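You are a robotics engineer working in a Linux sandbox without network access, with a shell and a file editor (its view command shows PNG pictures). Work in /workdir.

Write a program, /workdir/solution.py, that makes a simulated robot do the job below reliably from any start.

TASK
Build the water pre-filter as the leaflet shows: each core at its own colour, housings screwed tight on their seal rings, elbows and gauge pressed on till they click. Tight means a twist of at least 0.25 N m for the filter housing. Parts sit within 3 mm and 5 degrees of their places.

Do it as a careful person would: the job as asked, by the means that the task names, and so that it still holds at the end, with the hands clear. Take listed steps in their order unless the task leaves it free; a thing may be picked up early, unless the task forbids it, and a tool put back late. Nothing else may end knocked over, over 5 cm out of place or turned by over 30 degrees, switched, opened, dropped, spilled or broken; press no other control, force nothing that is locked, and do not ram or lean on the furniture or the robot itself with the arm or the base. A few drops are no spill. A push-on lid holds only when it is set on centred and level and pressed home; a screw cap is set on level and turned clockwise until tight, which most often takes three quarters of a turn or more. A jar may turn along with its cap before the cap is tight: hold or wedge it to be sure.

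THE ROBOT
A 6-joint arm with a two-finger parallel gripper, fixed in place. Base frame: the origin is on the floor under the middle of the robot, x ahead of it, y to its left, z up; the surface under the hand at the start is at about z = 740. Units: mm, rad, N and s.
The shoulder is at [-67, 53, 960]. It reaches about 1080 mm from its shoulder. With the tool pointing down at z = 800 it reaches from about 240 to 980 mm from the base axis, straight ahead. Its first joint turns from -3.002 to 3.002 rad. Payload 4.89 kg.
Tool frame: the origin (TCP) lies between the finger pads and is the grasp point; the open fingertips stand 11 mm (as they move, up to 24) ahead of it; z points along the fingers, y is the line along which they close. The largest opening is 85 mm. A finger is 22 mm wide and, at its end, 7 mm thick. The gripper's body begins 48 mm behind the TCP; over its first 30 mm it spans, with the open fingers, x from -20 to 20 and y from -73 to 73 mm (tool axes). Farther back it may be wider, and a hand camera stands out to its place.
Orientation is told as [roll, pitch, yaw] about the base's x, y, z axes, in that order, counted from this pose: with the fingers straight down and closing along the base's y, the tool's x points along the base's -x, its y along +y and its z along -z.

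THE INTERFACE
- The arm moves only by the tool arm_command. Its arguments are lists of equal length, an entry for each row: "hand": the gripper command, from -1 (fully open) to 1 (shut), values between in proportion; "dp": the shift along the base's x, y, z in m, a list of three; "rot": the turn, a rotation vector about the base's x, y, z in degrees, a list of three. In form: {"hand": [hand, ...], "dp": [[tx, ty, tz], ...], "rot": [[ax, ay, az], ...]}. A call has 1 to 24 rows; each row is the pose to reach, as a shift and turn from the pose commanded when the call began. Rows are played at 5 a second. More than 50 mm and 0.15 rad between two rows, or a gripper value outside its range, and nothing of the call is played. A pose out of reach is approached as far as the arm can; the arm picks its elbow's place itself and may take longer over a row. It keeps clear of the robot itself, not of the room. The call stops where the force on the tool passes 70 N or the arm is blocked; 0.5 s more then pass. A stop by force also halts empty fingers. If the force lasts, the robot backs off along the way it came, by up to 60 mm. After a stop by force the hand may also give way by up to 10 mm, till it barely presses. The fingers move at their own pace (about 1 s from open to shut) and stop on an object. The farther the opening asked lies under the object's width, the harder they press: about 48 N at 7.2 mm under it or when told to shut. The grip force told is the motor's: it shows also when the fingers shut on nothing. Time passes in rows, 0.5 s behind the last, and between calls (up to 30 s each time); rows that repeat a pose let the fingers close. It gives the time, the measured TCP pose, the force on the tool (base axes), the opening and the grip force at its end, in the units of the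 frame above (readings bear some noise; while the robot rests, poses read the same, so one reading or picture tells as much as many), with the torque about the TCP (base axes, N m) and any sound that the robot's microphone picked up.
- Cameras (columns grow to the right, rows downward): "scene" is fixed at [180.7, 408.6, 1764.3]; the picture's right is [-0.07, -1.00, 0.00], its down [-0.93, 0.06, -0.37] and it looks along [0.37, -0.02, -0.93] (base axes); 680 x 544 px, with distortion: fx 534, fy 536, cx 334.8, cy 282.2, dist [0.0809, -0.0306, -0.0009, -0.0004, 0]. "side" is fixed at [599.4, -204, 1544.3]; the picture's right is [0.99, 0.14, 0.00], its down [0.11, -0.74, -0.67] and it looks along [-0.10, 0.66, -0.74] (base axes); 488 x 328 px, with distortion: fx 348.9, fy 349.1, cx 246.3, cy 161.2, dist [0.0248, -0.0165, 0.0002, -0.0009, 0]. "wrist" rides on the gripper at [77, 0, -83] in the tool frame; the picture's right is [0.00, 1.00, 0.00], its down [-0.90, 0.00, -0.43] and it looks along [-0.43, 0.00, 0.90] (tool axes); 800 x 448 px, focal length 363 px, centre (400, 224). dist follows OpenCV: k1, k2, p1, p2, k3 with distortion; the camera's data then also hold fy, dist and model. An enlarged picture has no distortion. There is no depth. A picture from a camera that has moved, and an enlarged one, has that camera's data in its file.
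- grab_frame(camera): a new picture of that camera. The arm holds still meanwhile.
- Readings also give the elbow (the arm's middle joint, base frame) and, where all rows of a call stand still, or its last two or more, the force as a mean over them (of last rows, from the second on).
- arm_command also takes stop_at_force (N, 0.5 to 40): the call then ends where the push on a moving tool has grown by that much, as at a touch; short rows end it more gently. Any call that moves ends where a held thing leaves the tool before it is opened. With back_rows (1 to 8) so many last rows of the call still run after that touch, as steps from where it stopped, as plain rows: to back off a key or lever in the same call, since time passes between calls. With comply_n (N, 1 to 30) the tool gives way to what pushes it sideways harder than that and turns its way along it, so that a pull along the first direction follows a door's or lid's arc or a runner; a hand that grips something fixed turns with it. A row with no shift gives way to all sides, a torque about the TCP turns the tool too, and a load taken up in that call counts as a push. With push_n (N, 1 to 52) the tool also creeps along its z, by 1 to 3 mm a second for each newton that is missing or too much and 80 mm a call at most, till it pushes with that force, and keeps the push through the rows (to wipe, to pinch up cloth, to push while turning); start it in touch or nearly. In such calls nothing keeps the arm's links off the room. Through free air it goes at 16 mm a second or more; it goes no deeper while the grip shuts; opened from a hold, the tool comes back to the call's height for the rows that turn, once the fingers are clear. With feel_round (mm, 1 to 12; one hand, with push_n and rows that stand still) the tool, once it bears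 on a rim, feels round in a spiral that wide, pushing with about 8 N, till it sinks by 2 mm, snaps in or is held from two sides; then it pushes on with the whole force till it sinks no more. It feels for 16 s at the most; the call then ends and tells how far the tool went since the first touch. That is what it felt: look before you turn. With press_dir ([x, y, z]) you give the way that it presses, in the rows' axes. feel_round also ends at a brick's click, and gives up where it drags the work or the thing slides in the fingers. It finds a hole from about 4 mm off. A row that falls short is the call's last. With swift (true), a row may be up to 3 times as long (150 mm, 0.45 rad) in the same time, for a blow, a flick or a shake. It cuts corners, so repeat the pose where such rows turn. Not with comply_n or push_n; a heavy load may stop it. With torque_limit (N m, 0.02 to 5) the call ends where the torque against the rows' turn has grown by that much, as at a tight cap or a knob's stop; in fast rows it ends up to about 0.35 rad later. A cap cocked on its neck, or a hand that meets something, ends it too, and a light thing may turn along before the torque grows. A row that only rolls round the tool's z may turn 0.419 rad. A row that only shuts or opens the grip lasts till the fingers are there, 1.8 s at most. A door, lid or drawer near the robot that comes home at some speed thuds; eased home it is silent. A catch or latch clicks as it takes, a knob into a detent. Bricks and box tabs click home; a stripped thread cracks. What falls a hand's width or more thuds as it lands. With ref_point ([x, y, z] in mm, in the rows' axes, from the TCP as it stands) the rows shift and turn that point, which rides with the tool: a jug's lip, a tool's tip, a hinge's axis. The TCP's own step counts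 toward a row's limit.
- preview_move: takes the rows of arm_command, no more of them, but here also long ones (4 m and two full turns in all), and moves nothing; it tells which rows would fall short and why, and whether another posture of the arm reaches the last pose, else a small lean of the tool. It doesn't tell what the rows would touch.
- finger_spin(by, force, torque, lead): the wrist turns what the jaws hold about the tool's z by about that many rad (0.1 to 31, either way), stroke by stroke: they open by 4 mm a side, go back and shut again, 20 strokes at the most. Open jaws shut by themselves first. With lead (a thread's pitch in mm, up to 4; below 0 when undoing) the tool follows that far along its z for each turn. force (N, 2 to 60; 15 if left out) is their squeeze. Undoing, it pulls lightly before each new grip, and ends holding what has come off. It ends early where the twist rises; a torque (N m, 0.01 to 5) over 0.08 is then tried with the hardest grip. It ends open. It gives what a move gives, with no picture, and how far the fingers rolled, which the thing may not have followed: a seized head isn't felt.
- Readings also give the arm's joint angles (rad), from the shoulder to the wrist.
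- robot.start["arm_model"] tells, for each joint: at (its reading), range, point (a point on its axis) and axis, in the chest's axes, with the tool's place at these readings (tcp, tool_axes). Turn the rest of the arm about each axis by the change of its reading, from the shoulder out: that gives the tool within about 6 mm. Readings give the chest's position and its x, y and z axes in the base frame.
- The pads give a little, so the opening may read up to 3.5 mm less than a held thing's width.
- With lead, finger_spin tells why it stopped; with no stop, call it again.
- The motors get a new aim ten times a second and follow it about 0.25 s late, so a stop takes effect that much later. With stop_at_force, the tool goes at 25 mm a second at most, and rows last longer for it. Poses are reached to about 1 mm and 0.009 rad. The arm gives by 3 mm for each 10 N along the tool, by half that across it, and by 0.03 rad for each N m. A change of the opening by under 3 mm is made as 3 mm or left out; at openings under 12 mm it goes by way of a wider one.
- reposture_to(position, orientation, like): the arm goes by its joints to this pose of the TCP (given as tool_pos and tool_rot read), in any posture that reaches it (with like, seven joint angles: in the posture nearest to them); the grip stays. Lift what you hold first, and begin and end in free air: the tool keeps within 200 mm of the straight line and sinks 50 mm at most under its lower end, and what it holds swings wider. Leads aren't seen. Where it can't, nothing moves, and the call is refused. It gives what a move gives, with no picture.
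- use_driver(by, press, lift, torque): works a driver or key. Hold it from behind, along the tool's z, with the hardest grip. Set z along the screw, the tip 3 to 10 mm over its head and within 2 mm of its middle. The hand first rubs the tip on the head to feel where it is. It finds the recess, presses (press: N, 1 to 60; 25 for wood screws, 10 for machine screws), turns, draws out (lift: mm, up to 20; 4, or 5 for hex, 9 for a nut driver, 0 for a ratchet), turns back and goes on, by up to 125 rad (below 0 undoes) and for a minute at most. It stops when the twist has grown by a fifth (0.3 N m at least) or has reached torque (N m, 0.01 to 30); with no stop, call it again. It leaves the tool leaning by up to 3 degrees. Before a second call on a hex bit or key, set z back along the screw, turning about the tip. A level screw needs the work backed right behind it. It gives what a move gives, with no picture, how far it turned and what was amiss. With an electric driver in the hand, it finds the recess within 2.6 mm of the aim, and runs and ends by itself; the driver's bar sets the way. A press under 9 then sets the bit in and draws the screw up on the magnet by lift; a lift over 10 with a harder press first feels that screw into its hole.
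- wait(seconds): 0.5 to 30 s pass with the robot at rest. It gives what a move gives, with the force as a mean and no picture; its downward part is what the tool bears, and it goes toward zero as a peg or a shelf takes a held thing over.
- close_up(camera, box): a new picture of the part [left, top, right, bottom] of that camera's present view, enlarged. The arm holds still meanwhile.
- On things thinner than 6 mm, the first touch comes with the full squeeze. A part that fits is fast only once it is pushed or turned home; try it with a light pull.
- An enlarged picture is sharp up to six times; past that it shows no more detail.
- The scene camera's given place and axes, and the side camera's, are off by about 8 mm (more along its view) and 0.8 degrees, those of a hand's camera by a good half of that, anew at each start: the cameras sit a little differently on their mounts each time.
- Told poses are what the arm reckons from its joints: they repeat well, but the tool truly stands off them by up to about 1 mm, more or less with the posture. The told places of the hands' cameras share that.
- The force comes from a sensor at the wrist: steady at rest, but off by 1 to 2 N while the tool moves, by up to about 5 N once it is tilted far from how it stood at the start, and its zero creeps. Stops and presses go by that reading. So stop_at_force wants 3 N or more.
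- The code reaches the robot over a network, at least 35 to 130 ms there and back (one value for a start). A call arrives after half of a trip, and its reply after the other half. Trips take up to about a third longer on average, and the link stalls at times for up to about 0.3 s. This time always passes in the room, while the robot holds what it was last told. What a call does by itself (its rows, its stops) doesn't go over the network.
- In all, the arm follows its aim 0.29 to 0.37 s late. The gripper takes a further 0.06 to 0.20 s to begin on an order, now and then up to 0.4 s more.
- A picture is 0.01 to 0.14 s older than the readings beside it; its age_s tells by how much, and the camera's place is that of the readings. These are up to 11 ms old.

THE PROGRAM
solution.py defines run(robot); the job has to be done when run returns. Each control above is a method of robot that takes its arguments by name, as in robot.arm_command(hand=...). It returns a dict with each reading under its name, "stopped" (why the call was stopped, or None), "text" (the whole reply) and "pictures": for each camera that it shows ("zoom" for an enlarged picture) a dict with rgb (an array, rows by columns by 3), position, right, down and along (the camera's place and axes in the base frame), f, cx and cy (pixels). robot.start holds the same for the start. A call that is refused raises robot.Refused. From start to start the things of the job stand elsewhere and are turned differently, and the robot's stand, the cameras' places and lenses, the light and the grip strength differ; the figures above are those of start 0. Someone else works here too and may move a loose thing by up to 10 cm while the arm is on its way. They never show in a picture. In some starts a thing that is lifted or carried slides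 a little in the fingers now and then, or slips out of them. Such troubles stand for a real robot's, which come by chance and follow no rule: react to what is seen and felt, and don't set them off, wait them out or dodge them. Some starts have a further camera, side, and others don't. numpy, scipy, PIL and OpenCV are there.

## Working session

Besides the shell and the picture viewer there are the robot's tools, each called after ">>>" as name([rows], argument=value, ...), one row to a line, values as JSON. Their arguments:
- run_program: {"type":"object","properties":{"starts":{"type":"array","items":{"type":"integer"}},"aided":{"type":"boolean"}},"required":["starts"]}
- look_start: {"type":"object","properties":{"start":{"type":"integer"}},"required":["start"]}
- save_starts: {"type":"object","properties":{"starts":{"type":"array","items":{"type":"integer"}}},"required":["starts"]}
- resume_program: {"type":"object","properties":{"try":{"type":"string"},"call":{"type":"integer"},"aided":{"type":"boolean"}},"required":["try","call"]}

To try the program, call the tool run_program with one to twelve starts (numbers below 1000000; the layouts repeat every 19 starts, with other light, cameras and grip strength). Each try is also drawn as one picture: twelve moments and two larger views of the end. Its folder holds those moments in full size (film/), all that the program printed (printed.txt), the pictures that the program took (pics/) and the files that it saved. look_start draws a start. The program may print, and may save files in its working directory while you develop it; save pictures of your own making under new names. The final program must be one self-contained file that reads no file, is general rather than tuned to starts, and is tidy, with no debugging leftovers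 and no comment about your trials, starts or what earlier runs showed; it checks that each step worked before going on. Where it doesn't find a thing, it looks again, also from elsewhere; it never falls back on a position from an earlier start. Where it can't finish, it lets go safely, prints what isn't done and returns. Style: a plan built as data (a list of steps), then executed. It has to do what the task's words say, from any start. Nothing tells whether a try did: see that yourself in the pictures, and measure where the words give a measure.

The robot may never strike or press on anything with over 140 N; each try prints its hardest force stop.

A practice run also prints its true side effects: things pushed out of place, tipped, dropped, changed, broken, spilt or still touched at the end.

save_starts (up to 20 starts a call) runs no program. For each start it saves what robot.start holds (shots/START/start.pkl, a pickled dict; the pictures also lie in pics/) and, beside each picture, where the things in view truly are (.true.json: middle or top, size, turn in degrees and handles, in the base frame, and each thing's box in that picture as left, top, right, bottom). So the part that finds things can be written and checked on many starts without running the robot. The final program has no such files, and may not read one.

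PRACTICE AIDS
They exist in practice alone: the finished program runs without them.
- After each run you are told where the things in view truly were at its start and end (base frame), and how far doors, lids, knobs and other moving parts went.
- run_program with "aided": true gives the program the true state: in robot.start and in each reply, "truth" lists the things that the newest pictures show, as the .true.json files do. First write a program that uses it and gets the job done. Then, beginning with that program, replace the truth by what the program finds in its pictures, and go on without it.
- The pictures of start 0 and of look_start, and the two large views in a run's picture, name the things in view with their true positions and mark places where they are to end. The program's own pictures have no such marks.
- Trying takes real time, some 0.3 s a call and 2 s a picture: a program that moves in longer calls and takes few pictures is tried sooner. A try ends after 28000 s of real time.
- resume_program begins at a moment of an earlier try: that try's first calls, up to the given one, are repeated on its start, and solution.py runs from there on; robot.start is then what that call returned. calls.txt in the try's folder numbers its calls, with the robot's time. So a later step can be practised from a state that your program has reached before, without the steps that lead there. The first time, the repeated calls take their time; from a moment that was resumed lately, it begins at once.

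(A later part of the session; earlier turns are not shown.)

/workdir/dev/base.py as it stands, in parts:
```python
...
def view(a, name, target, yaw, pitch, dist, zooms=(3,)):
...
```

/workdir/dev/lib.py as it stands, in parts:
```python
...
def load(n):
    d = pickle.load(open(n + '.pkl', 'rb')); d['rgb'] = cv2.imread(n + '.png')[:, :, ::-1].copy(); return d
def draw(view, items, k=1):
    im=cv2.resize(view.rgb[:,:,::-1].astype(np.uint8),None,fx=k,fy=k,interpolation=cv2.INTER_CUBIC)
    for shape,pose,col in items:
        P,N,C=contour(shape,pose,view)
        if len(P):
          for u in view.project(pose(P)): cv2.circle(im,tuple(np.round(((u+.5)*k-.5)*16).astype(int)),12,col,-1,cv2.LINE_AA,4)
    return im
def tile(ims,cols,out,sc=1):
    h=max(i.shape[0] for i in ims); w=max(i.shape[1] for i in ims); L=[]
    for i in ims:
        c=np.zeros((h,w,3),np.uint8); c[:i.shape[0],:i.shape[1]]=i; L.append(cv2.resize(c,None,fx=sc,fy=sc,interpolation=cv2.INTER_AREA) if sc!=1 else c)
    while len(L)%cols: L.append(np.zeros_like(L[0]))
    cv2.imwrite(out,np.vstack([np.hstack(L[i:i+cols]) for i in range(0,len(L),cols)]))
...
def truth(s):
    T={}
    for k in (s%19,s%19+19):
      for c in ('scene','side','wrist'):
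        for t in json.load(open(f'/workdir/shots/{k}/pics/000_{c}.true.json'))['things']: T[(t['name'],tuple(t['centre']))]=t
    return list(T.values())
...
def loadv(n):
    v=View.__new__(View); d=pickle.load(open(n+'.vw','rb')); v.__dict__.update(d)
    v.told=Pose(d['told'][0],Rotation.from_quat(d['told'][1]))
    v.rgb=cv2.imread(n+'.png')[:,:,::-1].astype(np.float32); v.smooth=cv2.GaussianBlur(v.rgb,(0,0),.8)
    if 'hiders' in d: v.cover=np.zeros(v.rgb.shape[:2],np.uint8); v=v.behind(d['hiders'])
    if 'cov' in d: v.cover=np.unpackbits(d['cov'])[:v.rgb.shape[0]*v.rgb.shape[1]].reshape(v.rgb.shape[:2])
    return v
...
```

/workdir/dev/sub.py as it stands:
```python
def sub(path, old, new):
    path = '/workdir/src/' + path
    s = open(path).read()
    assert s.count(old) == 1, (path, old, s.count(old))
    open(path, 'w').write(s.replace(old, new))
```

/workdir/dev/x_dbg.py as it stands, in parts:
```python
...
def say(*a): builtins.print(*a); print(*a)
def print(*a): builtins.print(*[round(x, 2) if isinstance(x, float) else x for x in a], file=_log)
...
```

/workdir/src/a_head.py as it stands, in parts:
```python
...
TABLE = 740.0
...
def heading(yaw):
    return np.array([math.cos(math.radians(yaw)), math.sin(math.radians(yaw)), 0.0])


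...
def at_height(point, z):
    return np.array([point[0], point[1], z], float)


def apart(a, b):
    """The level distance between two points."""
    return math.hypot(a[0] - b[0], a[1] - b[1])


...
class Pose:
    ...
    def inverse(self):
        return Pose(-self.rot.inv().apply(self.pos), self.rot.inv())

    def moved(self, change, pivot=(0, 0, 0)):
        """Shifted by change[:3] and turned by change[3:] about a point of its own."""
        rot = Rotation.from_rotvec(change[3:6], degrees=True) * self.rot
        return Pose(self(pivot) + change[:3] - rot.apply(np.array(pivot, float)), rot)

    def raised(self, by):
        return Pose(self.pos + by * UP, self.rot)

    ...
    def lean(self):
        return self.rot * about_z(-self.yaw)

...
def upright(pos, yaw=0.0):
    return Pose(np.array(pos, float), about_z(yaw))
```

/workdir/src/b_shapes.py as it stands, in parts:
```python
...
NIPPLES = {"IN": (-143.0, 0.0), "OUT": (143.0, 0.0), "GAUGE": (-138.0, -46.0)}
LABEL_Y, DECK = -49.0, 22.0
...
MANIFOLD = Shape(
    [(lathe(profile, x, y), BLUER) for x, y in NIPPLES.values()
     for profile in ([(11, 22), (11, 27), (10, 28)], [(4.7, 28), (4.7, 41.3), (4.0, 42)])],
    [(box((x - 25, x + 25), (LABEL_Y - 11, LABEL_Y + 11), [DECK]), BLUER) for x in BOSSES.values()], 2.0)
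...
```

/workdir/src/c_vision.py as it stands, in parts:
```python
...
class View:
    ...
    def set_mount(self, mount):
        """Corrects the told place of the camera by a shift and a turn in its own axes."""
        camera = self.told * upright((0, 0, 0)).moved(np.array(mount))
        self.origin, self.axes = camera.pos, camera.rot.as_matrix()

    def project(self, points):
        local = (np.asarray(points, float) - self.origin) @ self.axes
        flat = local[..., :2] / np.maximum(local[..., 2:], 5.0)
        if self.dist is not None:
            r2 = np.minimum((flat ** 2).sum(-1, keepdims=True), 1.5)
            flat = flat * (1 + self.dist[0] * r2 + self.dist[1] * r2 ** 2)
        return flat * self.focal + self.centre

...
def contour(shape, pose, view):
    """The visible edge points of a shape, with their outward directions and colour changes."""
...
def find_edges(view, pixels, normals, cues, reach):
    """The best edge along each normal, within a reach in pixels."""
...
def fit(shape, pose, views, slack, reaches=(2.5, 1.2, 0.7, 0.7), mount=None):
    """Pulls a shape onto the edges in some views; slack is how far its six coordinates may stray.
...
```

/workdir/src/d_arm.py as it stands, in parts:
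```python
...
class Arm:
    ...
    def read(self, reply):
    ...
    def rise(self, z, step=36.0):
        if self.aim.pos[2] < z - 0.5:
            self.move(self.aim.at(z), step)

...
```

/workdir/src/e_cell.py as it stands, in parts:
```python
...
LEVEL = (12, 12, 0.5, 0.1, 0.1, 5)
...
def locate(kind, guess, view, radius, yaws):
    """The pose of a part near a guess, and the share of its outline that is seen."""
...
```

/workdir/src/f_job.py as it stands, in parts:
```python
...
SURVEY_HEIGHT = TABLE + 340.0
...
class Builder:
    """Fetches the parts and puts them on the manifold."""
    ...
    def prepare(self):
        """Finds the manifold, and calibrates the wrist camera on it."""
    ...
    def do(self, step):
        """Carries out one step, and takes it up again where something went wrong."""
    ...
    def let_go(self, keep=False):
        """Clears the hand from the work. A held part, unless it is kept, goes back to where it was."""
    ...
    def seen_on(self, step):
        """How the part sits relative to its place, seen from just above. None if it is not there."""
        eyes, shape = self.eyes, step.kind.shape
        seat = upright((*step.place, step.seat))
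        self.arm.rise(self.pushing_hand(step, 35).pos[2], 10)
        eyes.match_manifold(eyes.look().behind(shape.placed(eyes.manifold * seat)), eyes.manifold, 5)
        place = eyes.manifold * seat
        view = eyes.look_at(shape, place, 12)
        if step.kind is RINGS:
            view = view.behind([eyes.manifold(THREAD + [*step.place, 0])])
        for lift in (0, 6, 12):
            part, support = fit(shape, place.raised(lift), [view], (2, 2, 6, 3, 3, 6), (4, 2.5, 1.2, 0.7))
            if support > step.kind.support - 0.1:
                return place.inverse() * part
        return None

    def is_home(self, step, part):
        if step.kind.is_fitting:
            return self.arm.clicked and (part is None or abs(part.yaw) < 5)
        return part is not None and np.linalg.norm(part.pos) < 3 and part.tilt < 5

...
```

```bash
cd /workdir; for s in 11 3 10 30 12 5; do python - <<EOF
import json
d=json.load(open('/workdir/shots/$s/pics/000_wrist.json')); print($s,d)
EOF
done; python - <<'EOF'
exec(open('/workdir/dev/lib.py').read())
for t in truth(11):
    if 'manif' in t['name']: print(t)
EOF
grep -n "match_manifold" runs/045_start11/log.txt | cut -c1-130 | head -60
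```

```text
11 {'position': [72.1, 465.6, 1074.9], 'right': [-0.0029, 1.0, 0.001], 'down': [0.9037, 0.0021, 0.4284], 'along': [0.4283, 0.0021, -0.9037], 'f': 363.1, 'cx': 400.0, 'cy': 224.0, 'age_s': 0.038}
3 {'position': [124.1, 440.9, 1174.4], 'right': [-0.0008, 1.0, -0.0001], 'down': [0.9026, 0.0008, 0.4306], 'along': [0.4306, 0.0003, -0.9026], 'f': 363.1, 'cx': 400.0, 'cy': 224.0, 'age_s': 0.037}
10 {'position': [439.8, 305.2, 1104.6], 'right': [-0.0005, 1.0, -0.0004], 'down': [0.9032, 0.0006, 0.4291], 'along': [0.4291, -0.0, -0.9032], 'f': 363.1, 'cx': 400.0, 'cy': 224.0, 'age_s': 0.019}
30 {'position': [101.2, 504.6, 1130.3], 'right': [0.0007, 1.0, 0.0006], 'down': [0.9033, -0.0009, 0.429], 'along': [0.429, 0.0002, -0.9033], 'f': 363.1, 'cx': 400.0, 'cy': 224.0, 'age_s': 0.044}
12 {'position': [170.4, 465.7, 1086.6], 'right': [0.0021, 1.0, 0.0009], 'down': [0.9031, -0.0022, 0.4294], 'along': [0.4294, -0.0001, -0.9031], 'f': 363.1, 'cx': 400.0, 'cy': 224.0, 'age_s': 0.076}
5 {'position': [56.7, 607.9, 1158.5], 'right': [0.0007, 1.0, 0.0012], 'down': [0.9021, -0.0012, 0.4316], 'along': [0.4316, 0.0008, -0.9021], 'f': 363.1, 'cx': 400.0, 'cy': 224.0, 'age_s': 0.1}
{'name': 'filter manifold', 'centre': [509.0, 528.0, 774.0], 'size': [320.0, 110.0, 68.0], 'yaw': 21.0, 'tilt': 0, 'foot_top_z': [740.0, 808.0], 'box': [334, 268, 485, 448]}
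20:   f016_MANIFOLD match_manifold sup 0.85 [503.99 540.49 739.27] d [-0.13  0.17 -0.73] yaw 20.6 tilt 0.1
23:   f018_MANIFOLD match_manifold sup 0.89 [505.1  539.83 738.85] d [-0.23  0.68 -1.15] yaw 20.6 tilt 0.2
25:   f019_MANIFOLD match_manifold sup 0.86 [504.76 539.85 738.72] d [-0.34  0.5  -1.28] yaw 20.6 tilt 0.2
31:   f023_MANIFOLD match_manifold sup 0.86 [503.94 540.48 739.04] d [-0.12 -0.07 -0.96] yaw 20.6 tilt 0.1
32:   f024_MANIFOLD match_manifold sup 0.86 [503.91 540.45 739.08] d [-0.03 -0.03 -0.92] yaw 20.6 tilt 0.1
37:   f028_MANIFOLD match_manifold sup 0.87 [503.91 540.48 739.03] d [ 0.    0.03 -0.97] yaw 20.6 tilt 0.1
43:   f032_MANIFOLD match_manifold sup 0.52 [503.81 540.34 739.68] d [ 0.42 -0.66 -0.32] yaw 20.6 tilt 0.0
56:   f039_MANIFOLD match_manifold sup 0.81 [503.98 540.18 739.86] d [ 0.07  0.4  -0.14] yaw 20.7 tilt 0.1
59:   f041_MANIFOLD match_manifold sup 0.85 [505.   539.51 739.46] d [-0.33  0.22 -0.54] yaw 20.7 tilt 0.3
61:   f042_MANIFOLD match_manifold sup 0.83 [504.83 539.8  739.31] d [-0.17  0.29 -0.69] yaw 20.7 tilt 0.3
67:   f046_MANIFOLD match_manifold sup 0.83 [503.96 540.44 739.81] d [-0.16 -0.06 -0.19] yaw 20.7 tilt 0.1
68:   f047_MANIFOLD match_manifold sup 0.83 [504.01 540.44 739.83] d [ 0.05 -0.   -0.17] yaw 20.7 tilt 0.1
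172:   f107_MANIFOLD match_manifold sup 0.88 [503.34 540.54 739.47] d [ 0.16  0.1  -0.53] yaw 20.6 tilt 0.1
175:   f109_MANIFOLD match_manifold sup 0.86 [503.99 540.25 738.84] d [ 0.03  0.33 -1.16] yaw 20.6 tilt 0.2
178:   f110_MANIFOLD match_manifold sup 0.86 [503.76 540.3  739.09] d [-0.23  0.05 -0.91] yaw 20.6 tilt 0.1
220:   f141_MANIFOLD match_manifold sup 0.87 [503.28 540.52 740.02] d [-0.48  0.22  0.02] yaw 20.7 tilt 0.1
223:   f143_MANIFOLD match_manifold sup 0.81 [504.04 539.98 739.41] d [ 0.13  0.08 -0.59] yaw 20.7 tilt 0.2
227:   f144_MANIFOLD match_manifold sup 0.83 [503.85 540.03 740.  ] d [0.54 0.05 0.  ] yaw 20.7 tilt 0.1
243:   f152_MANIFOLD match_manifold sup 0.11 [514.8  583.09 739.97] d [ 0.55  1.5  -0.03] yaw 11.5 tilt 0.0
264:   f164_MANIFOLD match_manifold sup 0.10 [514.62 583.28 739.96] d [-0.57  0.75 -0.04] yaw 11.6 tilt 0.0
292:   f184_MANIFOLD match_manifold sup 0.88 [503.53 540.52 740.27] d [ 0.51 -0.35  0.27] yaw 20.7 tilt 0.1
295:   f186_MANIFOLD match_manifold sup 0.85 [504.44 540.02 740.22] d [0.28 0.14 0.22] yaw 20.7 tilt 0.2
300:   f187_MANIFOLD match_manifold sup 0.84 [504.62 540.   740.41] d [ 0.18 -0.02  0.41] yaw 20.5 tilt 0.2
322:   f203_MANIFOLD match_manifold sup 0.90 [503.3  540.18 739.54] d [ 0.43  0.18 -0.46] yaw 20.4 tilt 0.1
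323:   f204_MANIFOLD match_manifold sup 0.86 [504.28 539.81 738.79] d [-0.25  0.24 -1.21] yaw 20.4 tilt 0.2
369:   f223_MANIFOLD match_manifold sup 0.88 [504.25 540.4  740.01] d [-0.03 -0.28  0.01] yaw 20.4 tilt 0.1
370:   f224_MANIFOLD match_manifold sup 0.84 [505.17 539.63 739.43] d [ 0.29  0.47 -0.57] yaw 20.4 tilt 0.1
397:   f231_MANIFOLD match_manifold sup 0.92 [504.47 540.43 740.21] d [ 0.18 -0.08  0.21] yaw 20.4 tilt 0.1
398:   f232_MANIFOLD match_manifold sup 0.91 [505.7  539.76 740.01] d [-0.02 -0.05  0.01] yaw 20.5 tilt 0.2
459:   f264_MANIFOLD match_manifold sup 1.00 [504.84 541.36 739.86] d [ 0.06  0.67 -0.14] yaw 20.7 tilt 0.0
469:   f273_MANIFOLD match_manifold sup 0.93 [505.   539.3  739.34] d [ 2.1   0.52 -0.66] yaw 20.4 tilt 0.1
475:   f274_MANIFOLD match_manifold sup 0.93 [505.01 539.89 739.62] d [ 0.72  0.59 -0.38] yaw 20.5 tilt 0.0
```

```bash
cd /workdir; cat > dev/t32.py <<'EOF'
exec(open('/workdir/dev/lib.py').read())
def P(e,i): return Pose(e[i],Rotation.from_quat(e[i+1]))
for r in sorted(glob.glob('/workdir/runs/04[25]_start*')):
    L=open(r+'/log.txt').read().split('== seal ring at the orange')[0].splitlines()
    V=lambda name: loadv(f'{r}/{name}')
    cal=[V(l.split()[0]) for l in L if ' calibrate ' in l][:4]
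    mm=[V(l.split()[0]) for l in L if ' match_manifold ' in l][:2]
    places=[v.extra[2] for v in cal]; last=P(cal[-1].extra,2); origin=at_height(last.pos,TABLE)
    turns = np.vstack([np.hstack([np.eye(3)[:, :2], -view.axes]) for view in cal])
    guess = np.linalg.lstsq(turns, (np.array(places) - origin).ravel(), rcond=None)[0]
    out=[]
    for slack,sl2 in (((12,12,.01,.01,.01,5),LEVEL),((12,12,.01,.5,.5,5),LEVEL),((12,12,1,.5,.5,5),LEVEL)):
        mount = np.append(guess[2:], np.zeros(3))
        for v in cal+mm: v.set_mount(mount)
        place = upright(origin + at_height(guess, 0), last.yaw)
        place, support = fit(MANIFOLD, place, cal, slack, (4, 2, 1, 1), mount)
        for v in mm: v.set_mount(mount)
        f=[fit(MANIFOLD,place,[v],sl2) for v in mm]
        b=[p((-82,0,48)) for p,s in f]
        out.append(f'{place.lean.as_rotvec(degrees=True)[:2]} s{support:.2f} low-high {(b[1]-b[0])} s{f[1][1]:.2f}')
    print(r[14:],f'yaw {place.yaw:.0f}',' | '.join(out),flush=True)
EOF
python dev/t32.py
```

```text
042_start1001 yaw -34 [ 0. -0.] s0.91 low-high [-0.66 -0.04 -0.41] s0.90 | [ 0.54 -0.44] s0.91 low-high [-0.76  0.03 -0.45] s0.90 | [ 0.54 -0.44] s0.91 low-high [-0.76  0.03 -0.45] s0.90
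042_start10010 yaw 106 [-0.  0.] s0.89 low-high [-0.32 -0.32 -0.58] s0.91 | [-0.26  0.67] s0.90 low-high [-0.32 -0.34 -0.63] s0.90 | [-0.26  0.64] s0.90 low-high [-0.32 -0.34 -0.63] s0.90
042_start11011 yaw 34 [-0.  0.] s0.93 low-high [ 0.23  0.75 -0.2 ] s0.91 | [0.59 0.81] s0.94 low-high [ 0.27  0.35 -0.27] s0.90 | [0.59 0.81] s0.94 low-high [ 0.27  0.36 -0.26] s0.90
042_start12012 yaw 25 [0. 0.] s0.87 low-high [ 0.37 -0.87 -0.03] s0.92 | [0.78 0.63] s0.91 low-high [ 0.43 -0.74 -0.04] s0.92 | [0.78 0.63] s0.91 low-high [ 0.43 -0.73 -0.05] s0.93
042_start2002 yaw -116 [-0.  0.] s0.90 low-high [ 0.34  0.25 -0.28] s0.93 | [-0.54 -0.59] s0.91 low-high [ 0.32  0.32 -0.22] s0.93 | [-0.54 -0.59] s0.91 low-high [ 0.32  0.32 -0.22] s0.93
042_start3003 yaw 14 [-0.  0.] s0.91 low-high [ 0.04 -0.02 -0.11] s0.92 | [0.69 0.46] s0.93 low-high [ 0.06  0.21 -0.28] s0.91 | [0.69 0.46] s0.93 low-high [ 0.06  0.21 -0.28] s0.91
042_start4004 yaw -170 [-0. -0.] s0.91 low-high [-0.23 -0.01 -0.21] s0.92 | [-0.59 -0.26] s0.91 low-high [-0.18 -0.11 -0.37] s0.92 | [-0.59 -0.26] s0.91 low-high [-0.18 -0.12 -0.37] s0.92
042_start5005 yaw -117 [ 0. -0.] s0.91 low-high [ 0.11 -0.04 -0.29] s0.93 | [-0.24 -0.73] s0.91 low-high [ 0.06 -0.11 -0.3 ] s0.92 | [-0.24 -0.73] s0.91 low-high [ 0.06 -0.11 -0.3 ] s0.92
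042_start6006 yaw -167 [-0. -0.] s0.90 low-high [ 0.25  0.41 -0.34] s0.92 | [-0.44 -0.19] s0.91 low-high [ 0.27  0.37 -0.42] s0.92 | [-0.44 -0.19] s0.91 low-high [ 0.27  0.38 -0.42] s0.92
042_start7007 yaw 98 [-0.  0.] s0.91 low-high [ 0.21  0.15 -0.03] s0.92 | [-0.19  0.74] s0.92 low-high [ 0.1  -0.04 -0.2 ] s0.91 | [-0.19  0.74] s0.92 low-high [ 0.1  -0.04 -0.2 ] s0.91
042_start8008 yaw -170 [-0. -0.] s0.90 low-high [-0.42  0.3  -0.33] s0.93 | [-0.5 -0.3] s0.92 low-high [-0.31  0.18 -0.49] s0.93 | [-0.49 -0.3 ] s0.92 low-high [-0.31  0.18 -0.48] s0.93
042_start9009 yaw -113 [ 0. -0.] s0.91 low-high [-0.09  0.21 -0.21] s0.93 | [-0.2  -0.58] s0.91 low-high [-0.12  0.14 -0.31] s0.92 | [-0.2  -0.58] s0.91 low-high [-0.12  0.14 -0.31] s0.92
045_start10 yaw 34 [-0.  0.] s0.95 low-high [ 0.3   0.63 -0.08] s0.93 | [0.64 0.67] s0.95 low-high [ 0.33  0.45 -0.23] s0.93 | [0.64 0.67] s0.95 low-high [ 0.33  0.45 -0.24] s0.93
045_start11 yaw 20 [0. 0.] s0.85 low-high [ 1.14 -0.66 -0.4 ] s0.89 | [1.05 0.88] s0.91 low-high [ 0.94 -0.39 -0.5 ] s0.92 | [1.05 0.88] s0.91 low-high [ 0.94 -0.38 -0.5 ] s0.92
045_start14 yaw -170 [-0. -0.] s0.92 low-high [-0.08  0.39 -0.07] s0.95 | [-0.77 -0.35] s0.92 low-high [ 0.02  0.14 -0.13] s0.96 | [-0.77 -0.35] s0.92 low-high [ 0.01  0.14 -0.13] s0.96
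045_start3 yaw -113 [ 0. -0.] s0.90 low-high [-0.1   0.07 -0.12] s0.93 | [-0.1  -0.69] s0.91 low-high [-0.16 -0.07 -0.16] s0.94 | [-0.1  -0.69] s0.91 low-high [-0.16 -0.08 -0.17] s0.94
045_start5 yaw 50 [-0.  0.] s0.94 low-high [-0.53  0.43 -0.63] s0.91 | [0.22 0.53] s0.95 low-high [-0.41  0.24 -0.64] s0.91 | [0.22 0.53] s0.95 low-high [-0.41  0.24 -0.64] s0.91
045_start6 yaw 22 [0. 0.] s0.93 low-high [ 0.52 -2.69  0.19] s0.93 | [0.78 0.62] s0.94 low-high [ 0.47 -1.8   0.08] s0.94 | [0.78 0.62] s0.94 low-high [ 0.47 -1.81  0.09] s0.94
```

```bash
cd /workdir; grep -n "match_manifold\|TROUBLE\|release\|  on " runs/045_start6/log.txt | head -12 | cut -c1-150; cat > dev/t33.py <<'EOF'
exec(open('/workdir/dev/lib.py').read())
from scipy.sparse import lil_matrix
def P(e,i): return Pose(e[i],Rotation.from_quat(e[i+1]))
names='label_z label_y label_hw label_hd label_pitch label_x col_r col_top col_bot nip_r nip_top nip_x g_x g_y'.split()
def basis(p):
    B=np.zeros((len(p),len(names),3))
    for k,(x,y,z) in enumerate(p):
        if abs(x)<112:
            c=round(x/82)*82
            B[k,0,2]=1;B[k,1,1]=1;B[k,2,0]=(x-c)/25;B[k,3,1]=(y-LABEL_Y)/11;B[k,4,0]=c/82;B[k,5,0]=1
        else:
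            j=min(NIPPLES,key=lambda n:apart(NIPPLES[n],(x,y))); c=np.array([*NIPPLES[j],z]); d=p[k]-c; r=np.linalg.norm(d)
            if r>7: B[k,6]=d/r; B[k,7,2]=min((z-22)/5,1); B[k,8,2]=1-B[k,7,2]
            else: B[k,9]=d/r; B[k,10,2]=(z-28)/14; B[k,7,2]=1-B[k,10,2]
            if j=='GAUGE': B[k,12,0]=1;B[k,13,1]=1
            else: B[k,11,0]=np.sign(x)
    return B
H=np.zeros((len(names),)*2); g=np.zeros(len(names))
for r in sorted(glob.glob('/workdir/runs/04[245]_start*')):
    L=open(r+'/log.txt').read().split('== seal ring at the orange')[0].splitlines()
    V=lambda name: loadv(f'{r}/{name}')
    cal=[V(l.split()[0]) for l in L if ' calibrate ' in l][:4]
    mm=[V(l.split()[0]) for l in L if ' match_manifold ' in l][:2]
    places=[v.extra[2] for v in cal]; last=P(cal[-1].extra,2); origin=at_height(last.pos,TABLE)
    turns = np.vstack([np.hstack([np.eye(3)[:, :2], -view.axes]) for view in cal])
    guess = np.linalg.lstsq(turns, (np.array(places) - origin).ravel(), rcond=None)[0]
    mount = np.append(guess[2:], np.zeros(3))
    for v in cal: v.set_mount(mount)
    place = upright(origin + at_height(guess, 0), last.yaw)
    place, support = fit(MANIFOLD, place, cal, (12,12,.01,.01,.01,5), (4, 2, 1, 1), mount)
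    views=cal+[v for v in mm if apart(v.extra[2],place.pos)<2]
    J=[];R=[]
    for v in views:
        v.set_mount(mount)
        pts,nr,cu=contour(MANIFOLD,place,v); e,ok=find_edges(v,v.project(place(pts)),nr,cu,2.5); pts,nr,e=pts[ok],nr[ok],e[ok]
        f=lambda pl,q: ((v.project(pl(q))-e)*nr).sum(1)
        r0=f(place,pts); B=basis(pts); cols=[(f(place,pts+B[:,i]*.1)-r0)/.1 for i in range(len(names))]
        cols+=[(f(place.moved(np.eye(6)[i]*.05),pts)-r0)/.05 for i in (0,1,5,3,4)]
        for i in range(6):
            v.set_mount(mount+np.eye(6)[i]*.05); cols.append((f(place,pts)-r0)/.05)
        w=1/np.sqrt(1+(r0/.8)**2); J.append(np.array(cols).T*w[:,None]); R.append(r0*w)
    J=np.vstack(J);R=np.concatenate(R);n=len(names)
    A=J.T@J+np.diag([0]*n+[0,0,0,100,100]+[.01]*3+[1]*3); b=J.T@R
    S=A[:n,n:]@np.linalg.inv(A[n:,n:]); H+=A[:n,:n]-S@A[n:,:n]; g+=b[:n]-S@b[n:]
for fixed in (['label_z'],['label_z','nip_x'],['label_z','label_pitch']):
    pr=np.diag([1e9 if k in fixed else 1 for k in names]); x=-np.linalg.solve(H+pr,g)
    print({k:round(v,2) for k,v in zip(names,x)})
EOF
python dev/t33.py
```

```text
7:   f006_MANIFOLD match_manifold sup 0.13 [ 614.11 1098.93  740.01] d [-1.51 -1.06  0.01] yaw -3.2 tilt 0.0
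21:   f017_MANIFOLD match_manifold sup 0.93 [523.43 495.22 740.06] d [-0.08  0.03  0.06] yaw 21.8 tilt 0.1
24:   f019_MANIFOLD match_manifold sup 0.93 [523.81 494.98 739.76] d [-0.08  0.22 -0.24] yaw 21.8 tilt 0.1
25:  release foot 53.15 F [-0.5  0.   0.5]
26:   f020_MANIFOLD match_manifold sup 0.94 [523.7  494.98 739.74] d [-0.11  0.   -0.26] yaw 21.8 tilt 0.1
28:  on (array([ 0.27,  0.38, -0.01]), 1.3, -0.2) click False
39:   f027_MANIFOLD match_manifold sup 0.89 [523.55 495.06 740.35] d [-0.15  0.07  0.35] yaw 21.8 tilt 0.1
42:   f029_MANIFOLD match_manifold sup 0.93 [523.72 494.94 739.95] d [ 0.17  0.34 -0.05] yaw 21.8 tilt 0.2
43:  release foot 53.19 F [-0.2 -0.4  0. ]
44:   f030_MANIFOLD match_manifold sup 0.89 [524.02 495.11 739.91] d [ 0.3   0.16 -0.09] yaw 21.8 tilt 0.1
46:  on (array([-0.37, -0.2 ,  0.18]), 1.2, 0.6) click False
49:   f032_MANIFOLD match_manifold sup 0.16 [ 609.52 1104.09  739.99] d [ 1.57 -1.88 -0.01] yaw -2.7 tilt 0.0
{'label_z': np.float64(0.0), 'label_y': np.float64(0.03), 'label_hw': np.float64(0.05), 'label_hd': np.float64(0.01), 'label_pitch': np.float64(0.02), 'label_x': np.float64(-0.01), 'col_r': np.float64(0.04), 'col_top': np.float64(-0.13), 'col_bot': np.float64(0.76), 'nip_r': np.float64(0.02), 'nip_top': np.float64(-1.11), 'nip_x': np.float64(-0.03), 'g_x': np.float64(-0.01), 'g_y': np.float64(-0.06)}
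{'label_z': np.float64(0.0), 'label_y': np.float64(0.02), 'label_hw': np.float64(0.05), 'label_hd': np.float64(0.01), 'label_pitch': np.float64(0.03), 'label_x': np.float64(-0.01), 'col_r': np.float64(0.04), 'col_top': np.float64(-0.15), 'col_bot': np.float64(0.75), 'nip_r': np.float64(0.03), 'nip_top': np.float64(-1.13), 'nip_x': np.float64(-0.0), 'g_x': np.float64(-0.03), 'g_y': np.float64(-0.07)}
{'label_z': np.float64(0.0), 'label_y': np.float64(0.03), 'label_hw': np.float64(0.04), 'label_hd': np.float64(0.01), 'label_pitch': np.float64(0.0), 'label_x': np.float64(-0.01), 'col_r': np.float64(0.04), 'col_top': np.float64(-0.14), 'col_bot': np.float64(0.75), 'nip_r': np.float64(0.02), 'nip_top': np.float64(-1.12), 'nip_x': np.float64(-0.04), 'g_x': np.float64(0.0), 'g_y': np.float64(-0.05)}
```

```bash
cd /workdir; cp -r src src_045; python - <<'EOF'
exec(open('/workdir/dev/sub.py').read())
sub('b_shapes.py','[(11, 22), (11, 27), (10, 28)], [(4.7, 28), (4.7, 41.3), (4.0, 42)]','[(11, 22.7), (11, 26.9), (10, 27.9)], [(4.7, 28), (4.7, 40.2), (4.0, 40.9)]')
EOF
python dev/t33.py | head -1 | sed 's/np.float64//g'; python dev/t32.py | cut -d'|' -f1,2
```

```text
{'label_z': (0.0), 'label_y': (0.03), 'label_hw': (0.05), 'label_hd': (0.01), 'label_pitch': (0.02), 'label_x': (-0.01), 'col_r': (0.04), 'col_top': (-0.03), 'col_bot': (0.27), 'nip_r': (0.09), 'nip_top': (-0.35), 'nip_x': (-0.02), 'g_x': (-0.01), 'g_y': (-0.05)}
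042_start1001 yaw -34 [-0. -0.] s0.93 low-high [-0.71  0.   -0.55] s0.92 | [ 0.37 -0.32] s0.93 low-high [-0.73  0.02 -0.52] s0.92 
042_start10010 yaw 106 [-0.  0.] s0.90 low-high [-0.29 -0.36 -0.74] s0.95 | [-0.15  0.38] s0.91 low-high [-0.3  -0.39 -0.7 ] s0.93 
042_start11011 yaw 34 [-0.  0.] s0.94 low-high [ 0.24  0.52 -0.26] s0.93 | [0.45 0.72] s0.94 low-high [ 0.29  0.14 -0.33] s0.91 
042_start12012 yaw 25 [-0.  0.] s0.90 low-high [ 0.38 -0.73  0.04] s0.94 | [0.47 0.48] s0.93 low-high [ 0.39 -0.64 -0.05] s0.94 
042_start2002 yaw -116 [-0.  0.] s0.92 low-high [ 0.1   0.14 -0.33] s0.95 | [-0.42 -0.29] s0.93 low-high [ 0.16  0.32 -0.23] s0.95 
042_start3003 yaw 14 [-0.  0.] s0.94 low-high [ 0.05  0.04 -0.17] s0.94 | [0.3  0.37] s0.94 low-high [ 0.07  0.24 -0.3 ] s0.94 
042_start4004 yaw -170 [-0. -0.] s0.93 low-high [-0.18 -0.03 -0.36] s0.95 | [-0.45 -0.19] s0.93 low-high [-0.18 -0.03 -0.42] s0.95 
042_start5005 yaw -117 [ 0. -0.] s0.92 low-high [-0.06 -0.09 -0.26] s0.94 | [-0.13 -0.44] s0.92 low-high [-0.09 -0.16 -0.29] s0.94 
042_start6006 yaw -167 [-0. -0.] s0.91 low-high [ 0.28  0.53 -0.53] s0.93 | [-0.32 -0.13] s0.92 low-high [ 0.26  0.51 -0.56] s0.94 
042_start7007 yaw 98 [-0.  0.] s0.93 low-high [ 0.16 -0.08 -0.23] s0.93 | [-0.09  0.29] s0.93 low-high [ 0.11 -0.12 -0.27] s0.93 
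042_start8008 yaw -170 [ 0. -0.] s0.91 low-high [-0.32  0.29 -0.4 ] s0.94 | [-0.34 -0.21] s0.93 low-high [-0.3   0.26 -0.47] s0.95 
042_start9009 yaw -113 [-0. -0.] s0.92 low-high [-0.28  0.12 -0.27] s0.94 | [-0.15 -0.31] s0.92 low-high [-0.28  0.1  -0.29] s0.94 
045_start10 yaw 35 [-0.  0.] s0.96 low-high [ 0.32  0.48 -0.17] s0.95 | [0.42 0.52] s0.96 low-high [ 0.35  0.34 -0.27] s0.95 
045_start11 yaw 21 [0. 0.] s0.88 low-high [ 1.08 -0.76 -0.44] s0.90 | [0.8 0.7] s0.92 low-high [ 0.93 -0.47 -0.47] s0.94 
045_start14 yaw -170 [-0. -0.] s0.93 low-high [ 0.03  0.32 -0.04] s0.98 | [-0.64 -0.29] s0.93 low-high [ 0.04  0.19 -0.13] s0.98 
045_start3 yaw -114 [ 0. -0.] s0.93 low-high [-0.37 -0.01 -0.09] s0.95 | [-0.14 -0.53] s0.92 low-high [-0.4  -0.08 -0.05] s0.95 
045_start5 yaw 50 [-0.  0.] s0.96 low-high [-0.39  0.18 -0.63] s0.93 | [0.05 0.32] s0.95 low-high [-0.34  0.04 -0.7 ] s0.92 
045_start6 yaw 22 [-0.  0.] s0.95 low-high [ 0.32 -1.96  0.11] s0.95 | [0.53 0.49] s0.95 low-high [ 0.29 -1.43  0.09] s0.95 
```

```bash
cd /workdir; python - <<'EOF'
exec(open('/workdir/dev/sub.py').read())
sub('b_shapes.py','[(11, 22.7), (11, 26.9), (10, 27.9)], [(4.7, 28), (4.7, 40.2), (4.0, 40.9)]','[(11, 23.1), (11, 26.9), (10, 27.9)], [(4.85, 28), (4.85, 39.6), (4.15, 40.3)]')
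EOF
python dev/t33.py | head -1 | sed 's/np.float64//g'; python dev/t32.py | cut -d'|' -f1,2
cat > dev/t34.py <<'EOF'
exec(open('/workdir/dev/lib.py').read())
ims=[]
for r,n in (('045_start11',18),('045_start10',18),('045_start3',17)):
    fs=sorted(glob.glob(f'/workdir/runs/{r}/f0[12]*_MANIFOLD.vw'))
    v=loadv(fs[1][:-3]); e=v.extra; p=Pose(e[2],Rotation.from_quat(e[3])); p,s=fit(MANIFOLD,p,[v],LEVEL)
    im=draw(v,[(MANIFOLD,p,(0,255,255))],6)
    for nm in ('IN','GAUGE'):
        u=(v.project(p((*NIPPLES[nm],30)))*6).astype(int); ims.append(im[max(u[1]-250,0):u[1]+250,max(u[0]-250,0):u[0]+250])
tile(ims,3,'/workdir/v/a.png')
EOF
python dev/t34.py
```

```text
{'label_z': (0.0), 'label_y': (0.03), 'label_hw': (0.05), 'label_hd': (0.01), 'label_pitch': (0.01), 'label_x': (0.0), 'col_r': (0.05), 'col_top': (-0.03), 'col_bot': (-0.04), 'nip_r': (-0.04), 'nip_top': (0.16), 'nip_x': (-0.02), 'g_x': (0.0), 'g_y': (-0.05)}
042_start1001 yaw -34 [-0. -0.] s0.94 low-high [-0.72  0.02 -0.54] s0.92 | [ 0.27 -0.23] s0.94 low-high [-0.73  0.03 -0.48] s0.92 
042_start10010 yaw 106 [-0.  0.] s0.91 low-high [-0.26 -0.44 -0.66] s0.94 | [-0.11  0.22] s0.92 low-high [-0.27 -0.44 -0.64] s0.93 
042_start11011 yaw 34 [-0.  0.] s0.95 low-high [ 0.23  0.36 -0.27] s0.93 | [0.34 0.64] s0.95 low-high [ 0.31  0.01 -0.31] s0.91 
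042_start12012 yaw 25 [-0.  0.] s0.92 low-high [ 0.36 -0.7   0.02] s0.95 | [0.3  0.39] s0.94 low-high [ 0.35 -0.63 -0.02] s0.95 
042_start2002 yaw -116 [-0.  0.] s0.92 low-high [ 0.04  0.12 -0.3 ] s0.95 | [-0.38 -0.14] s0.93 low-high [ 0.04  0.29 -0.21] s0.95 
042_start3003 yaw 14 [-0.  0.] s0.94 low-high [ 0.05  0.08 -0.19] s0.94 | [0.12 0.31] s0.94 low-high [ 0.05  0.27 -0.28] s0.93 
042_start4004 yaw -170 [-0. -0.] s0.93 low-high [-0.17  0.04 -0.36] s0.95 | [-0.27 -0.13] s0.93 low-high [-0.19  0.06 -0.38] s0.95 
042_start5005 yaw -117 [ 0. -0.] s0.92 low-high [-0.16 -0.13 -0.23] s0.94 | [-0.06 -0.25] s0.92 low-high [-0.16 -0.18 -0.23] s0.94 
042_start6006 yaw -167 [-0. -0.] s0.92 low-high [ 0.28  0.6  -0.53] s0.93 | [-0.19 -0.06] s0.92 low-high [ 0.28  0.59 -0.52] s0.93 
042_start7007 yaw 98 [-0.  0.] s0.93 low-high [ 0.14 -0.2  -0.27] s0.93 | [-0.04  0.09] s0.93 low-high [ 0.12 -0.2  -0.26] s0.93 
042_start8008 yaw -170 [ 0. -0.] s0.91 low-high [-0.29  0.36 -0.39] s0.94 | [-0.15 -0.13] s0.93 low-high [-0.3   0.36 -0.42] s0.95 
042_start9009 yaw -113 [-0.  0.] s0.92 low-high [-0.37  0.08 -0.26] s0.94 | [-0.12 -0.17] s0.93 low-high [-0.37  0.08 -0.26] s0.94 
045_start10 yaw 35 [-0.  0.] s0.96 low-high [ 0.37  0.34 -0.18] s0.95 | [0.3  0.44] s0.97 low-high [ 0.38  0.27 -0.27] s0.95 
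045_start11 yaw 21 [-0.  0.] s0.88 low-high [ 1.04 -0.82 -0.49] s0.90 | [0.66 0.61] s0.92 low-high [ 0.92 -0.57 -0.45] s0.92 
045_start14 yaw -170 [-0. -0.] s0.94 low-high [ 0.06  0.37 -0.  ] s0.98 | [-0.45 -0.21] s0.93 low-high [ 0.04  0.29 -0.06] s0.98 
045_start3 yaw -114 [ 0. -0.] s0.92 low-high [-0.47 -0.04  0.02] s0.95 | [-0.17 -0.45] s0.92 low-high [-0.5  -0.06  0.06] s0.95 
045_start5 yaw 51 [-0.  0.] s0.96 low-high [-0.29  0.01 -0.54] s0.92 | [-0.03  0.2 ] s0.96 low-high [-0.23 -0.08 -0.62] s0.92 
045_start6 yaw 22 [-0.  0.] s0.95 low-high [ 0.35 -1.73  0.11] s0.95 | [0.37 0.41] s0.95 low-high [ 0.13 -1.31  0.12] s0.95 
```

View /workdir/v/a.png

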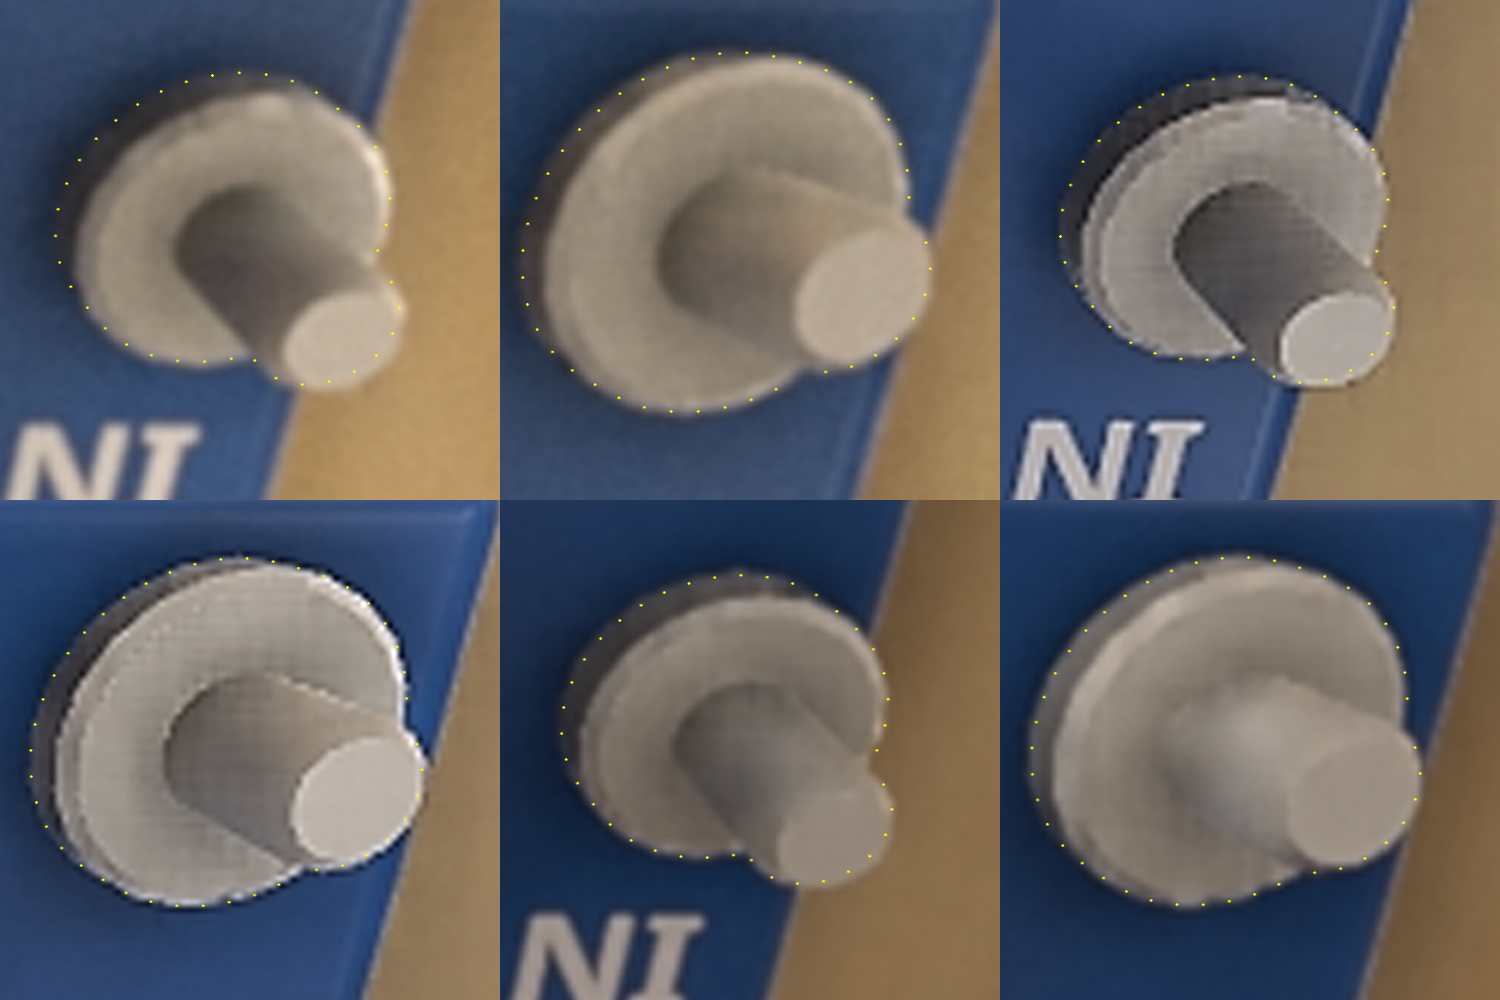

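```bash
cd /workdir; cp src_045/b_shapes.py src/b_shapes.py; python - <<'EOF'
exec(open('/workdir/dev/sub.py').read())
sub('f_job.py','''            if support > step.kind.support - 0.1:
                return place.inverse() * part
        return None
''','''            if support > step.kind.support - 0.1:
                return place.inverse() * part
        if step.kind.may_lean:
            part, support = locate(step.kind, place.raised(8), view, 6, (0,))
            if support > step.kind.support:
                return place.inverse() * part
        return None
''')
EOF
cat > dev/x_off.py <<'EOF'


# ======== DEV: forced placing errors of rings
import random
PLAN = PLAN[:3]
_ho = Builder.hand_over
_off = {}
def _ho2(self, step, height):
    p = _ho(self, step, height)
    if step.name not in _off:
        rnd = random.Random(int(self.eyes.manifold.pos[0] * 1000) + len(_off))
        _off[step.name] = [(2.5, 4.5, 8)[len(_off)] * heading(rnd.uniform(0, 360)), id(self.progress), 0]
        print('  FORCED', self.eyes.manifold.rot.inv().apply(_off[step.name][0]))
    o = _off[step.name]
    return p if o[2] else Pose(p.pos + o[0], p.rot)
Builder.hand_over = _ho2
_rl3 = Builder.release
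def _rl4(self, o):
    _rl3(self, o)
    for v in _off.values(): v[2] = 1
Builder.release = _rl4
def xrun(robot):
    b = Builder(robot); b.prepare()
    for s in PLAN:
        try: b.do(s); say('Done', s.name)
        except Trouble as t: say('FAILED', s.name, t); b.let_go()
    b.arm.rise(SURVEY_HEIGHT)
EOF
dev/build.sh dev/x_dbg.py dev/x_off.py
```

```text
(no output)
```

>>> run_program(starts=[11,3,5,14])

```text
start 11: the program ran to its end; ended at 325 s after 158 calls; force stops 0; side effects: none; picture: runs/046_start11/film.png
truly, at the start (base frame, mm): filter manifold middle [509.0, 528.0, 774.0], turned 21.0 degrees; seal ring middle [190.0, 833.0, 754.0], turned -51.0 degrees; white filter core middle [283.0, 909.0, 786.0], turned -51.0 degrees; seal ring middle [238.0, 775.0, 754.0], turned -51.0 degrees; orange filter core middle [331.0, 851.0, 786.0], turned -51.0 degrees; seal ring middle [285.0, 717.0, 754.0], turned -51.0 degrees; black filter core middle [378.0, 793.0, 786.0], turned -51.0 degrees; filter housing middle [714.0, 453.0, 794.0], turned -45.0 degrees; filter housing middle [820.0, 453.0, 794.0], turned -45.0 degrees; filter housing middle [820.0, 346.0, 794.0], turned -45.0 degrees; elbow fitting middle [717.0, 329.0, 761.0], turned -45.0 degrees; elbow fitting middle [760.0, 286.0, 761.0], turned -45.0 degrees; pressure gauge middle [666.0, 383.0, 762.0], turned -45.0 degrees
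truly, at the end (base frame, mm): filter manifold middle [509.0, 528.0, 774.0], turned 21.0 degrees; seal ring middle [582.0, 567.0, 776.0], turned -64.0 degrees; white filter core middle [283.0, 909.0, 786.0], turned -51.0 degrees; seal ring middle [505.0, 538.0, 776.0], turned -72.0 degrees; orange filter core middle [331.0, 851.0, 786.0], turned -51.0 degrees; seal ring middle [429.0, 509.0, 776.0], turned -68.0 degrees; black filter core middle [378.0, 793.0, 786.0], turned -51.0 degrees; filter housing middle [714.0, 453.0, 794.0], turned -45.0 degrees; filter housing middle [820.0, 453.0, 794.0], turned -45.0 degrees; filter housing middle [820.0, 346.0, 794.0], turned -45.0 degrees; elbow fitting middle [717.0, 329.0, 761.0], turned -45.0 degrees; elbow fitting middle [760.0, 286.0, 761.0], turned -45.0 degrees; pressure gauge middle [666.0, 383.0, 762.0], turned -45.0 degrees; pre-filter leaflet middle [749.0, 820.0, 873.0], turned -45.0 degrees; filter housing tray middle [785.0, 417.0, 748.0], turned -45.0 degrees
Done seal ring at the white label
Done seal ring at the orange label
Done seal ring at the black label

start 3: the program ran to its end; ended at 216 s after 116 calls; force stops 0; side effects: none; picture: runs/046_start3/film.png
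truly, at the start (base frame, mm): filter manifold middle [396.0, 450.0, 774.0], turned -113.0 degrees; seal ring middle [77.0, 765.0, 754.0], turned -53.0 degrees; white filter core middle [173.0, 837.0, 786.0], turned -53.0 degrees; seal ring middle [122.0, 705.0, 754.0], turned -53.0 degrees; orange filter core middle [218.0, 776.0, 786.0], turned -53.0 degrees; seal ring middle [166.0, 645.0, 754.0], turned -53.0 degrees; black filter core middle [263.0, 716.0, 786.0], turned -53.0 degrees; filter housing middle [573.0, 382.0, 794.0], turned -45.0 degrees; filter housing middle [679.0, 382.0, 794.0], turned -45.0 degrees; filter housing middle [679.0, 276.0, 794.0], turned -45.0 degrees; elbow fitting middle [576.0, 258.0, 761.0], turned -45.0 degrees; elbow fitting middle [618.0, 215.0, 761.0], turned -45.0 degrees; pressure gauge middle [525.0, 313.0, 762.0], turned -45.0 degrees
truly, at the end (base frame, mm): filter manifold middle [396.0, 450.0, 774.0], turned -113.0 degrees; seal ring middle [374.0, 371.0, 776.0], turned 160.0 degrees; white filter core middle [174.0, 837.0, 786.0], turned -53.0 degrees; seal ring middle [438.0, 522.0, 776.0], turned 160.0 degrees; orange filter core middle [218.0, 777.0, 786.0], turned -53.0 degrees; seal ring middle [407.0, 446.0, 776.0], turned 158.0 degrees; black filter core middle [263.0, 716.0, 786.0], turned -53.0 degrees; filter housing middle [573.0, 382.0, 794.0], turned -45.0 degrees; filter housing middle [679.0, 382.0, 794.0], turned -45.0 degrees; filter housing middle [679.0, 276.0, 794.0], turned -45.0 degrees; elbow fitting middle [576.0, 258.0, 761.0], turned -45.0 degrees; elbow fitting middle [618.0, 215.0, 761.0], turned -45.0 degrees; pressure gauge middle [525.0, 313.0, 762.0], turned -45.0 degrees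; filter housing tray middle [643.0, 346.0, 748.0], turned -45.0 degrees
Done seal ring at the white label
Done seal ring at the orange label
Done seal ring at the black label

start 5: the program ran to its end; ended at 427 s after 206 calls; force stops 0; side effects: none; picture: runs/046_start5/film.png
truly, at the start (base frame, mm): filter manifold middle [504.0, 611.0, 774.0], turned 51.0 degrees; seal ring middle [159.0, 857.0, 754.0], turned -37.0 degrees; white filter core middle [231.0, 953.0, 786.0], turned -37.0 degrees; seal ring middle [219.0, 812.0, 754.0], turned -37.0 degrees; orange filter core middle [291.0, 908.0, 786.0], turned -37.0 degrees; seal ring middle [280.0, 767.0, 754.0], turned -37.0 degrees; black filter core middle [351.0, 863.0, 786.0], turned -37.0 degrees; filter housing middle [679.0, 488.0, 794.0], turned -45.0 degrees; filter housing middle [785.0, 488.0, 794.0], turned -45.0 degrees; filter housing middle [785.0, 382.0, 794.0], turned -45.0 degrees; elbow fitting middle [682.0, 364.0, 761.0], turned -45.0 degrees; elbow fitting middle [725.0, 321.0, 761.0], turned -45.0 degrees; pressure gauge middle [631.0, 419.0, 762.0], turned -45.0 degrees
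truly, at the end (base frame, mm): filter manifold middle [504.0, 611.0, 774.0], turned 51.0 degrees; seal ring middle [495.0, 618.0, 776.0], turned -43.0 degrees; white filter core middle [231.0, 953.0, 786.0], turned -37.0 degrees; seal ring middle [444.0, 555.0, 776.0], turned -37.0 degrees; orange filter core middle [291.0, 908.0, 786.0], turned -37.0 degrees; seal ring middle [547.0, 681.0, 776.0], turned -32.0 degrees; black filter core middle [351.0, 864.0, 786.0], turned -37.0 degrees; filter housing middle [679.0, 488.0, 794.0], turned -45.0 degrees; filter housing middle [785.0, 488.0, 794.0], turned -45.0 degrees; filter housing middle [785.0, 382.0, 794.0], turned -45.0 degrees; elbow fitting middle [682.0, 364.0, 761.0], turned -45.0 degrees; elbow fitting middle [725.0, 321.0, 761.0], turned -45.0 degrees; pressure gauge middle [631.0, 419.0, 762.0], turned -45.0 degrees; pre-filter leaflet middle [714.0, 855.0, 873.0], turned -45.0 degrees
Done seal ring at the white label
Done seal ring at the orange label
Done seal ring at the black label

start 14: the program ran to its end; ended at 655 s after 292 calls; force stops 0; side effects: none; picture: runs/046_start14/film.png
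truly, at the start (base frame, mm): filter manifold middle [519.0, 474.0, 774.0], turned -170.0 degrees; seal ring middle [255.0, 721.0, 754.0], turned -29.0 degrees; white filter core middle [312.0, 827.0, 786.0], turned -29.0 degrees; seal ring middle [321.0, 685.0, 754.0], turned -29.0 degrees; orange filter core middle [378.0, 791.0, 786.0], turned -29.0 degrees; seal ring middle [386.0, 649.0, 754.0], turned -29.0 degrees; black filter core middle [444.0, 755.0, 786.0], turned -29.0 degrees; filter housing middle [785.0, 382.0, 794.0], turned -45.0 degrees; filter housing middle [891.0, 382.0, 794.0], turned -45.0 degrees; filter housing middle [891.0, 276.0, 794.0], turned -45.0 degrees; elbow fitting middle [788.0, 258.0, 761.0], turned -45.0 degrees; elbow fitting middle [831.0, 215.0, 761.0], turned -45.0 degrees; pressure gauge middle [737.0, 313.0, 762.0], turned -45.0 degrees
truly, at the end (base frame, mm): filter manifold middle [519.0, 474.0, 774.0], turned -170.0 degrees; seal ring middle [521.0, 464.0, 776.0], turned 103.0 degrees; white filter core middle [312.0, 827.0, 786.0], turned -29.0 degrees; seal ring middle [448.0, 438.0, 784.0], turned -88.0 degrees; orange filter core middle [378.0, 791.0, 786.0], turned -29.0 degrees; seal ring middle [601.0, 478.0, 776.0], turned -81.0 degrees; black filter core middle [444.0, 755.0, 786.0], turned -29.0 degrees; filter housing middle [785.0, 382.0, 794.0], turned -45.0 degrees; filter housing middle [891.0, 382.0, 794.0], turned -45.0 degrees; filter housing middle [891.0, 276.0, 794.0], turned -45.0 degrees; elbow fitting middle [788.0, 258.0, 761.0], turned -45.0 degrees; elbow fitting middle [831.0, 215.0, 761.0], turned -45.0 degrees; pressure gauge middle [737.0, 313.0, 762.0], turned -45.0 degrees
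Done seal ring at the white label
Done seal ring at the orange label
FAILED seal ring at the black label the part does not sit home
```

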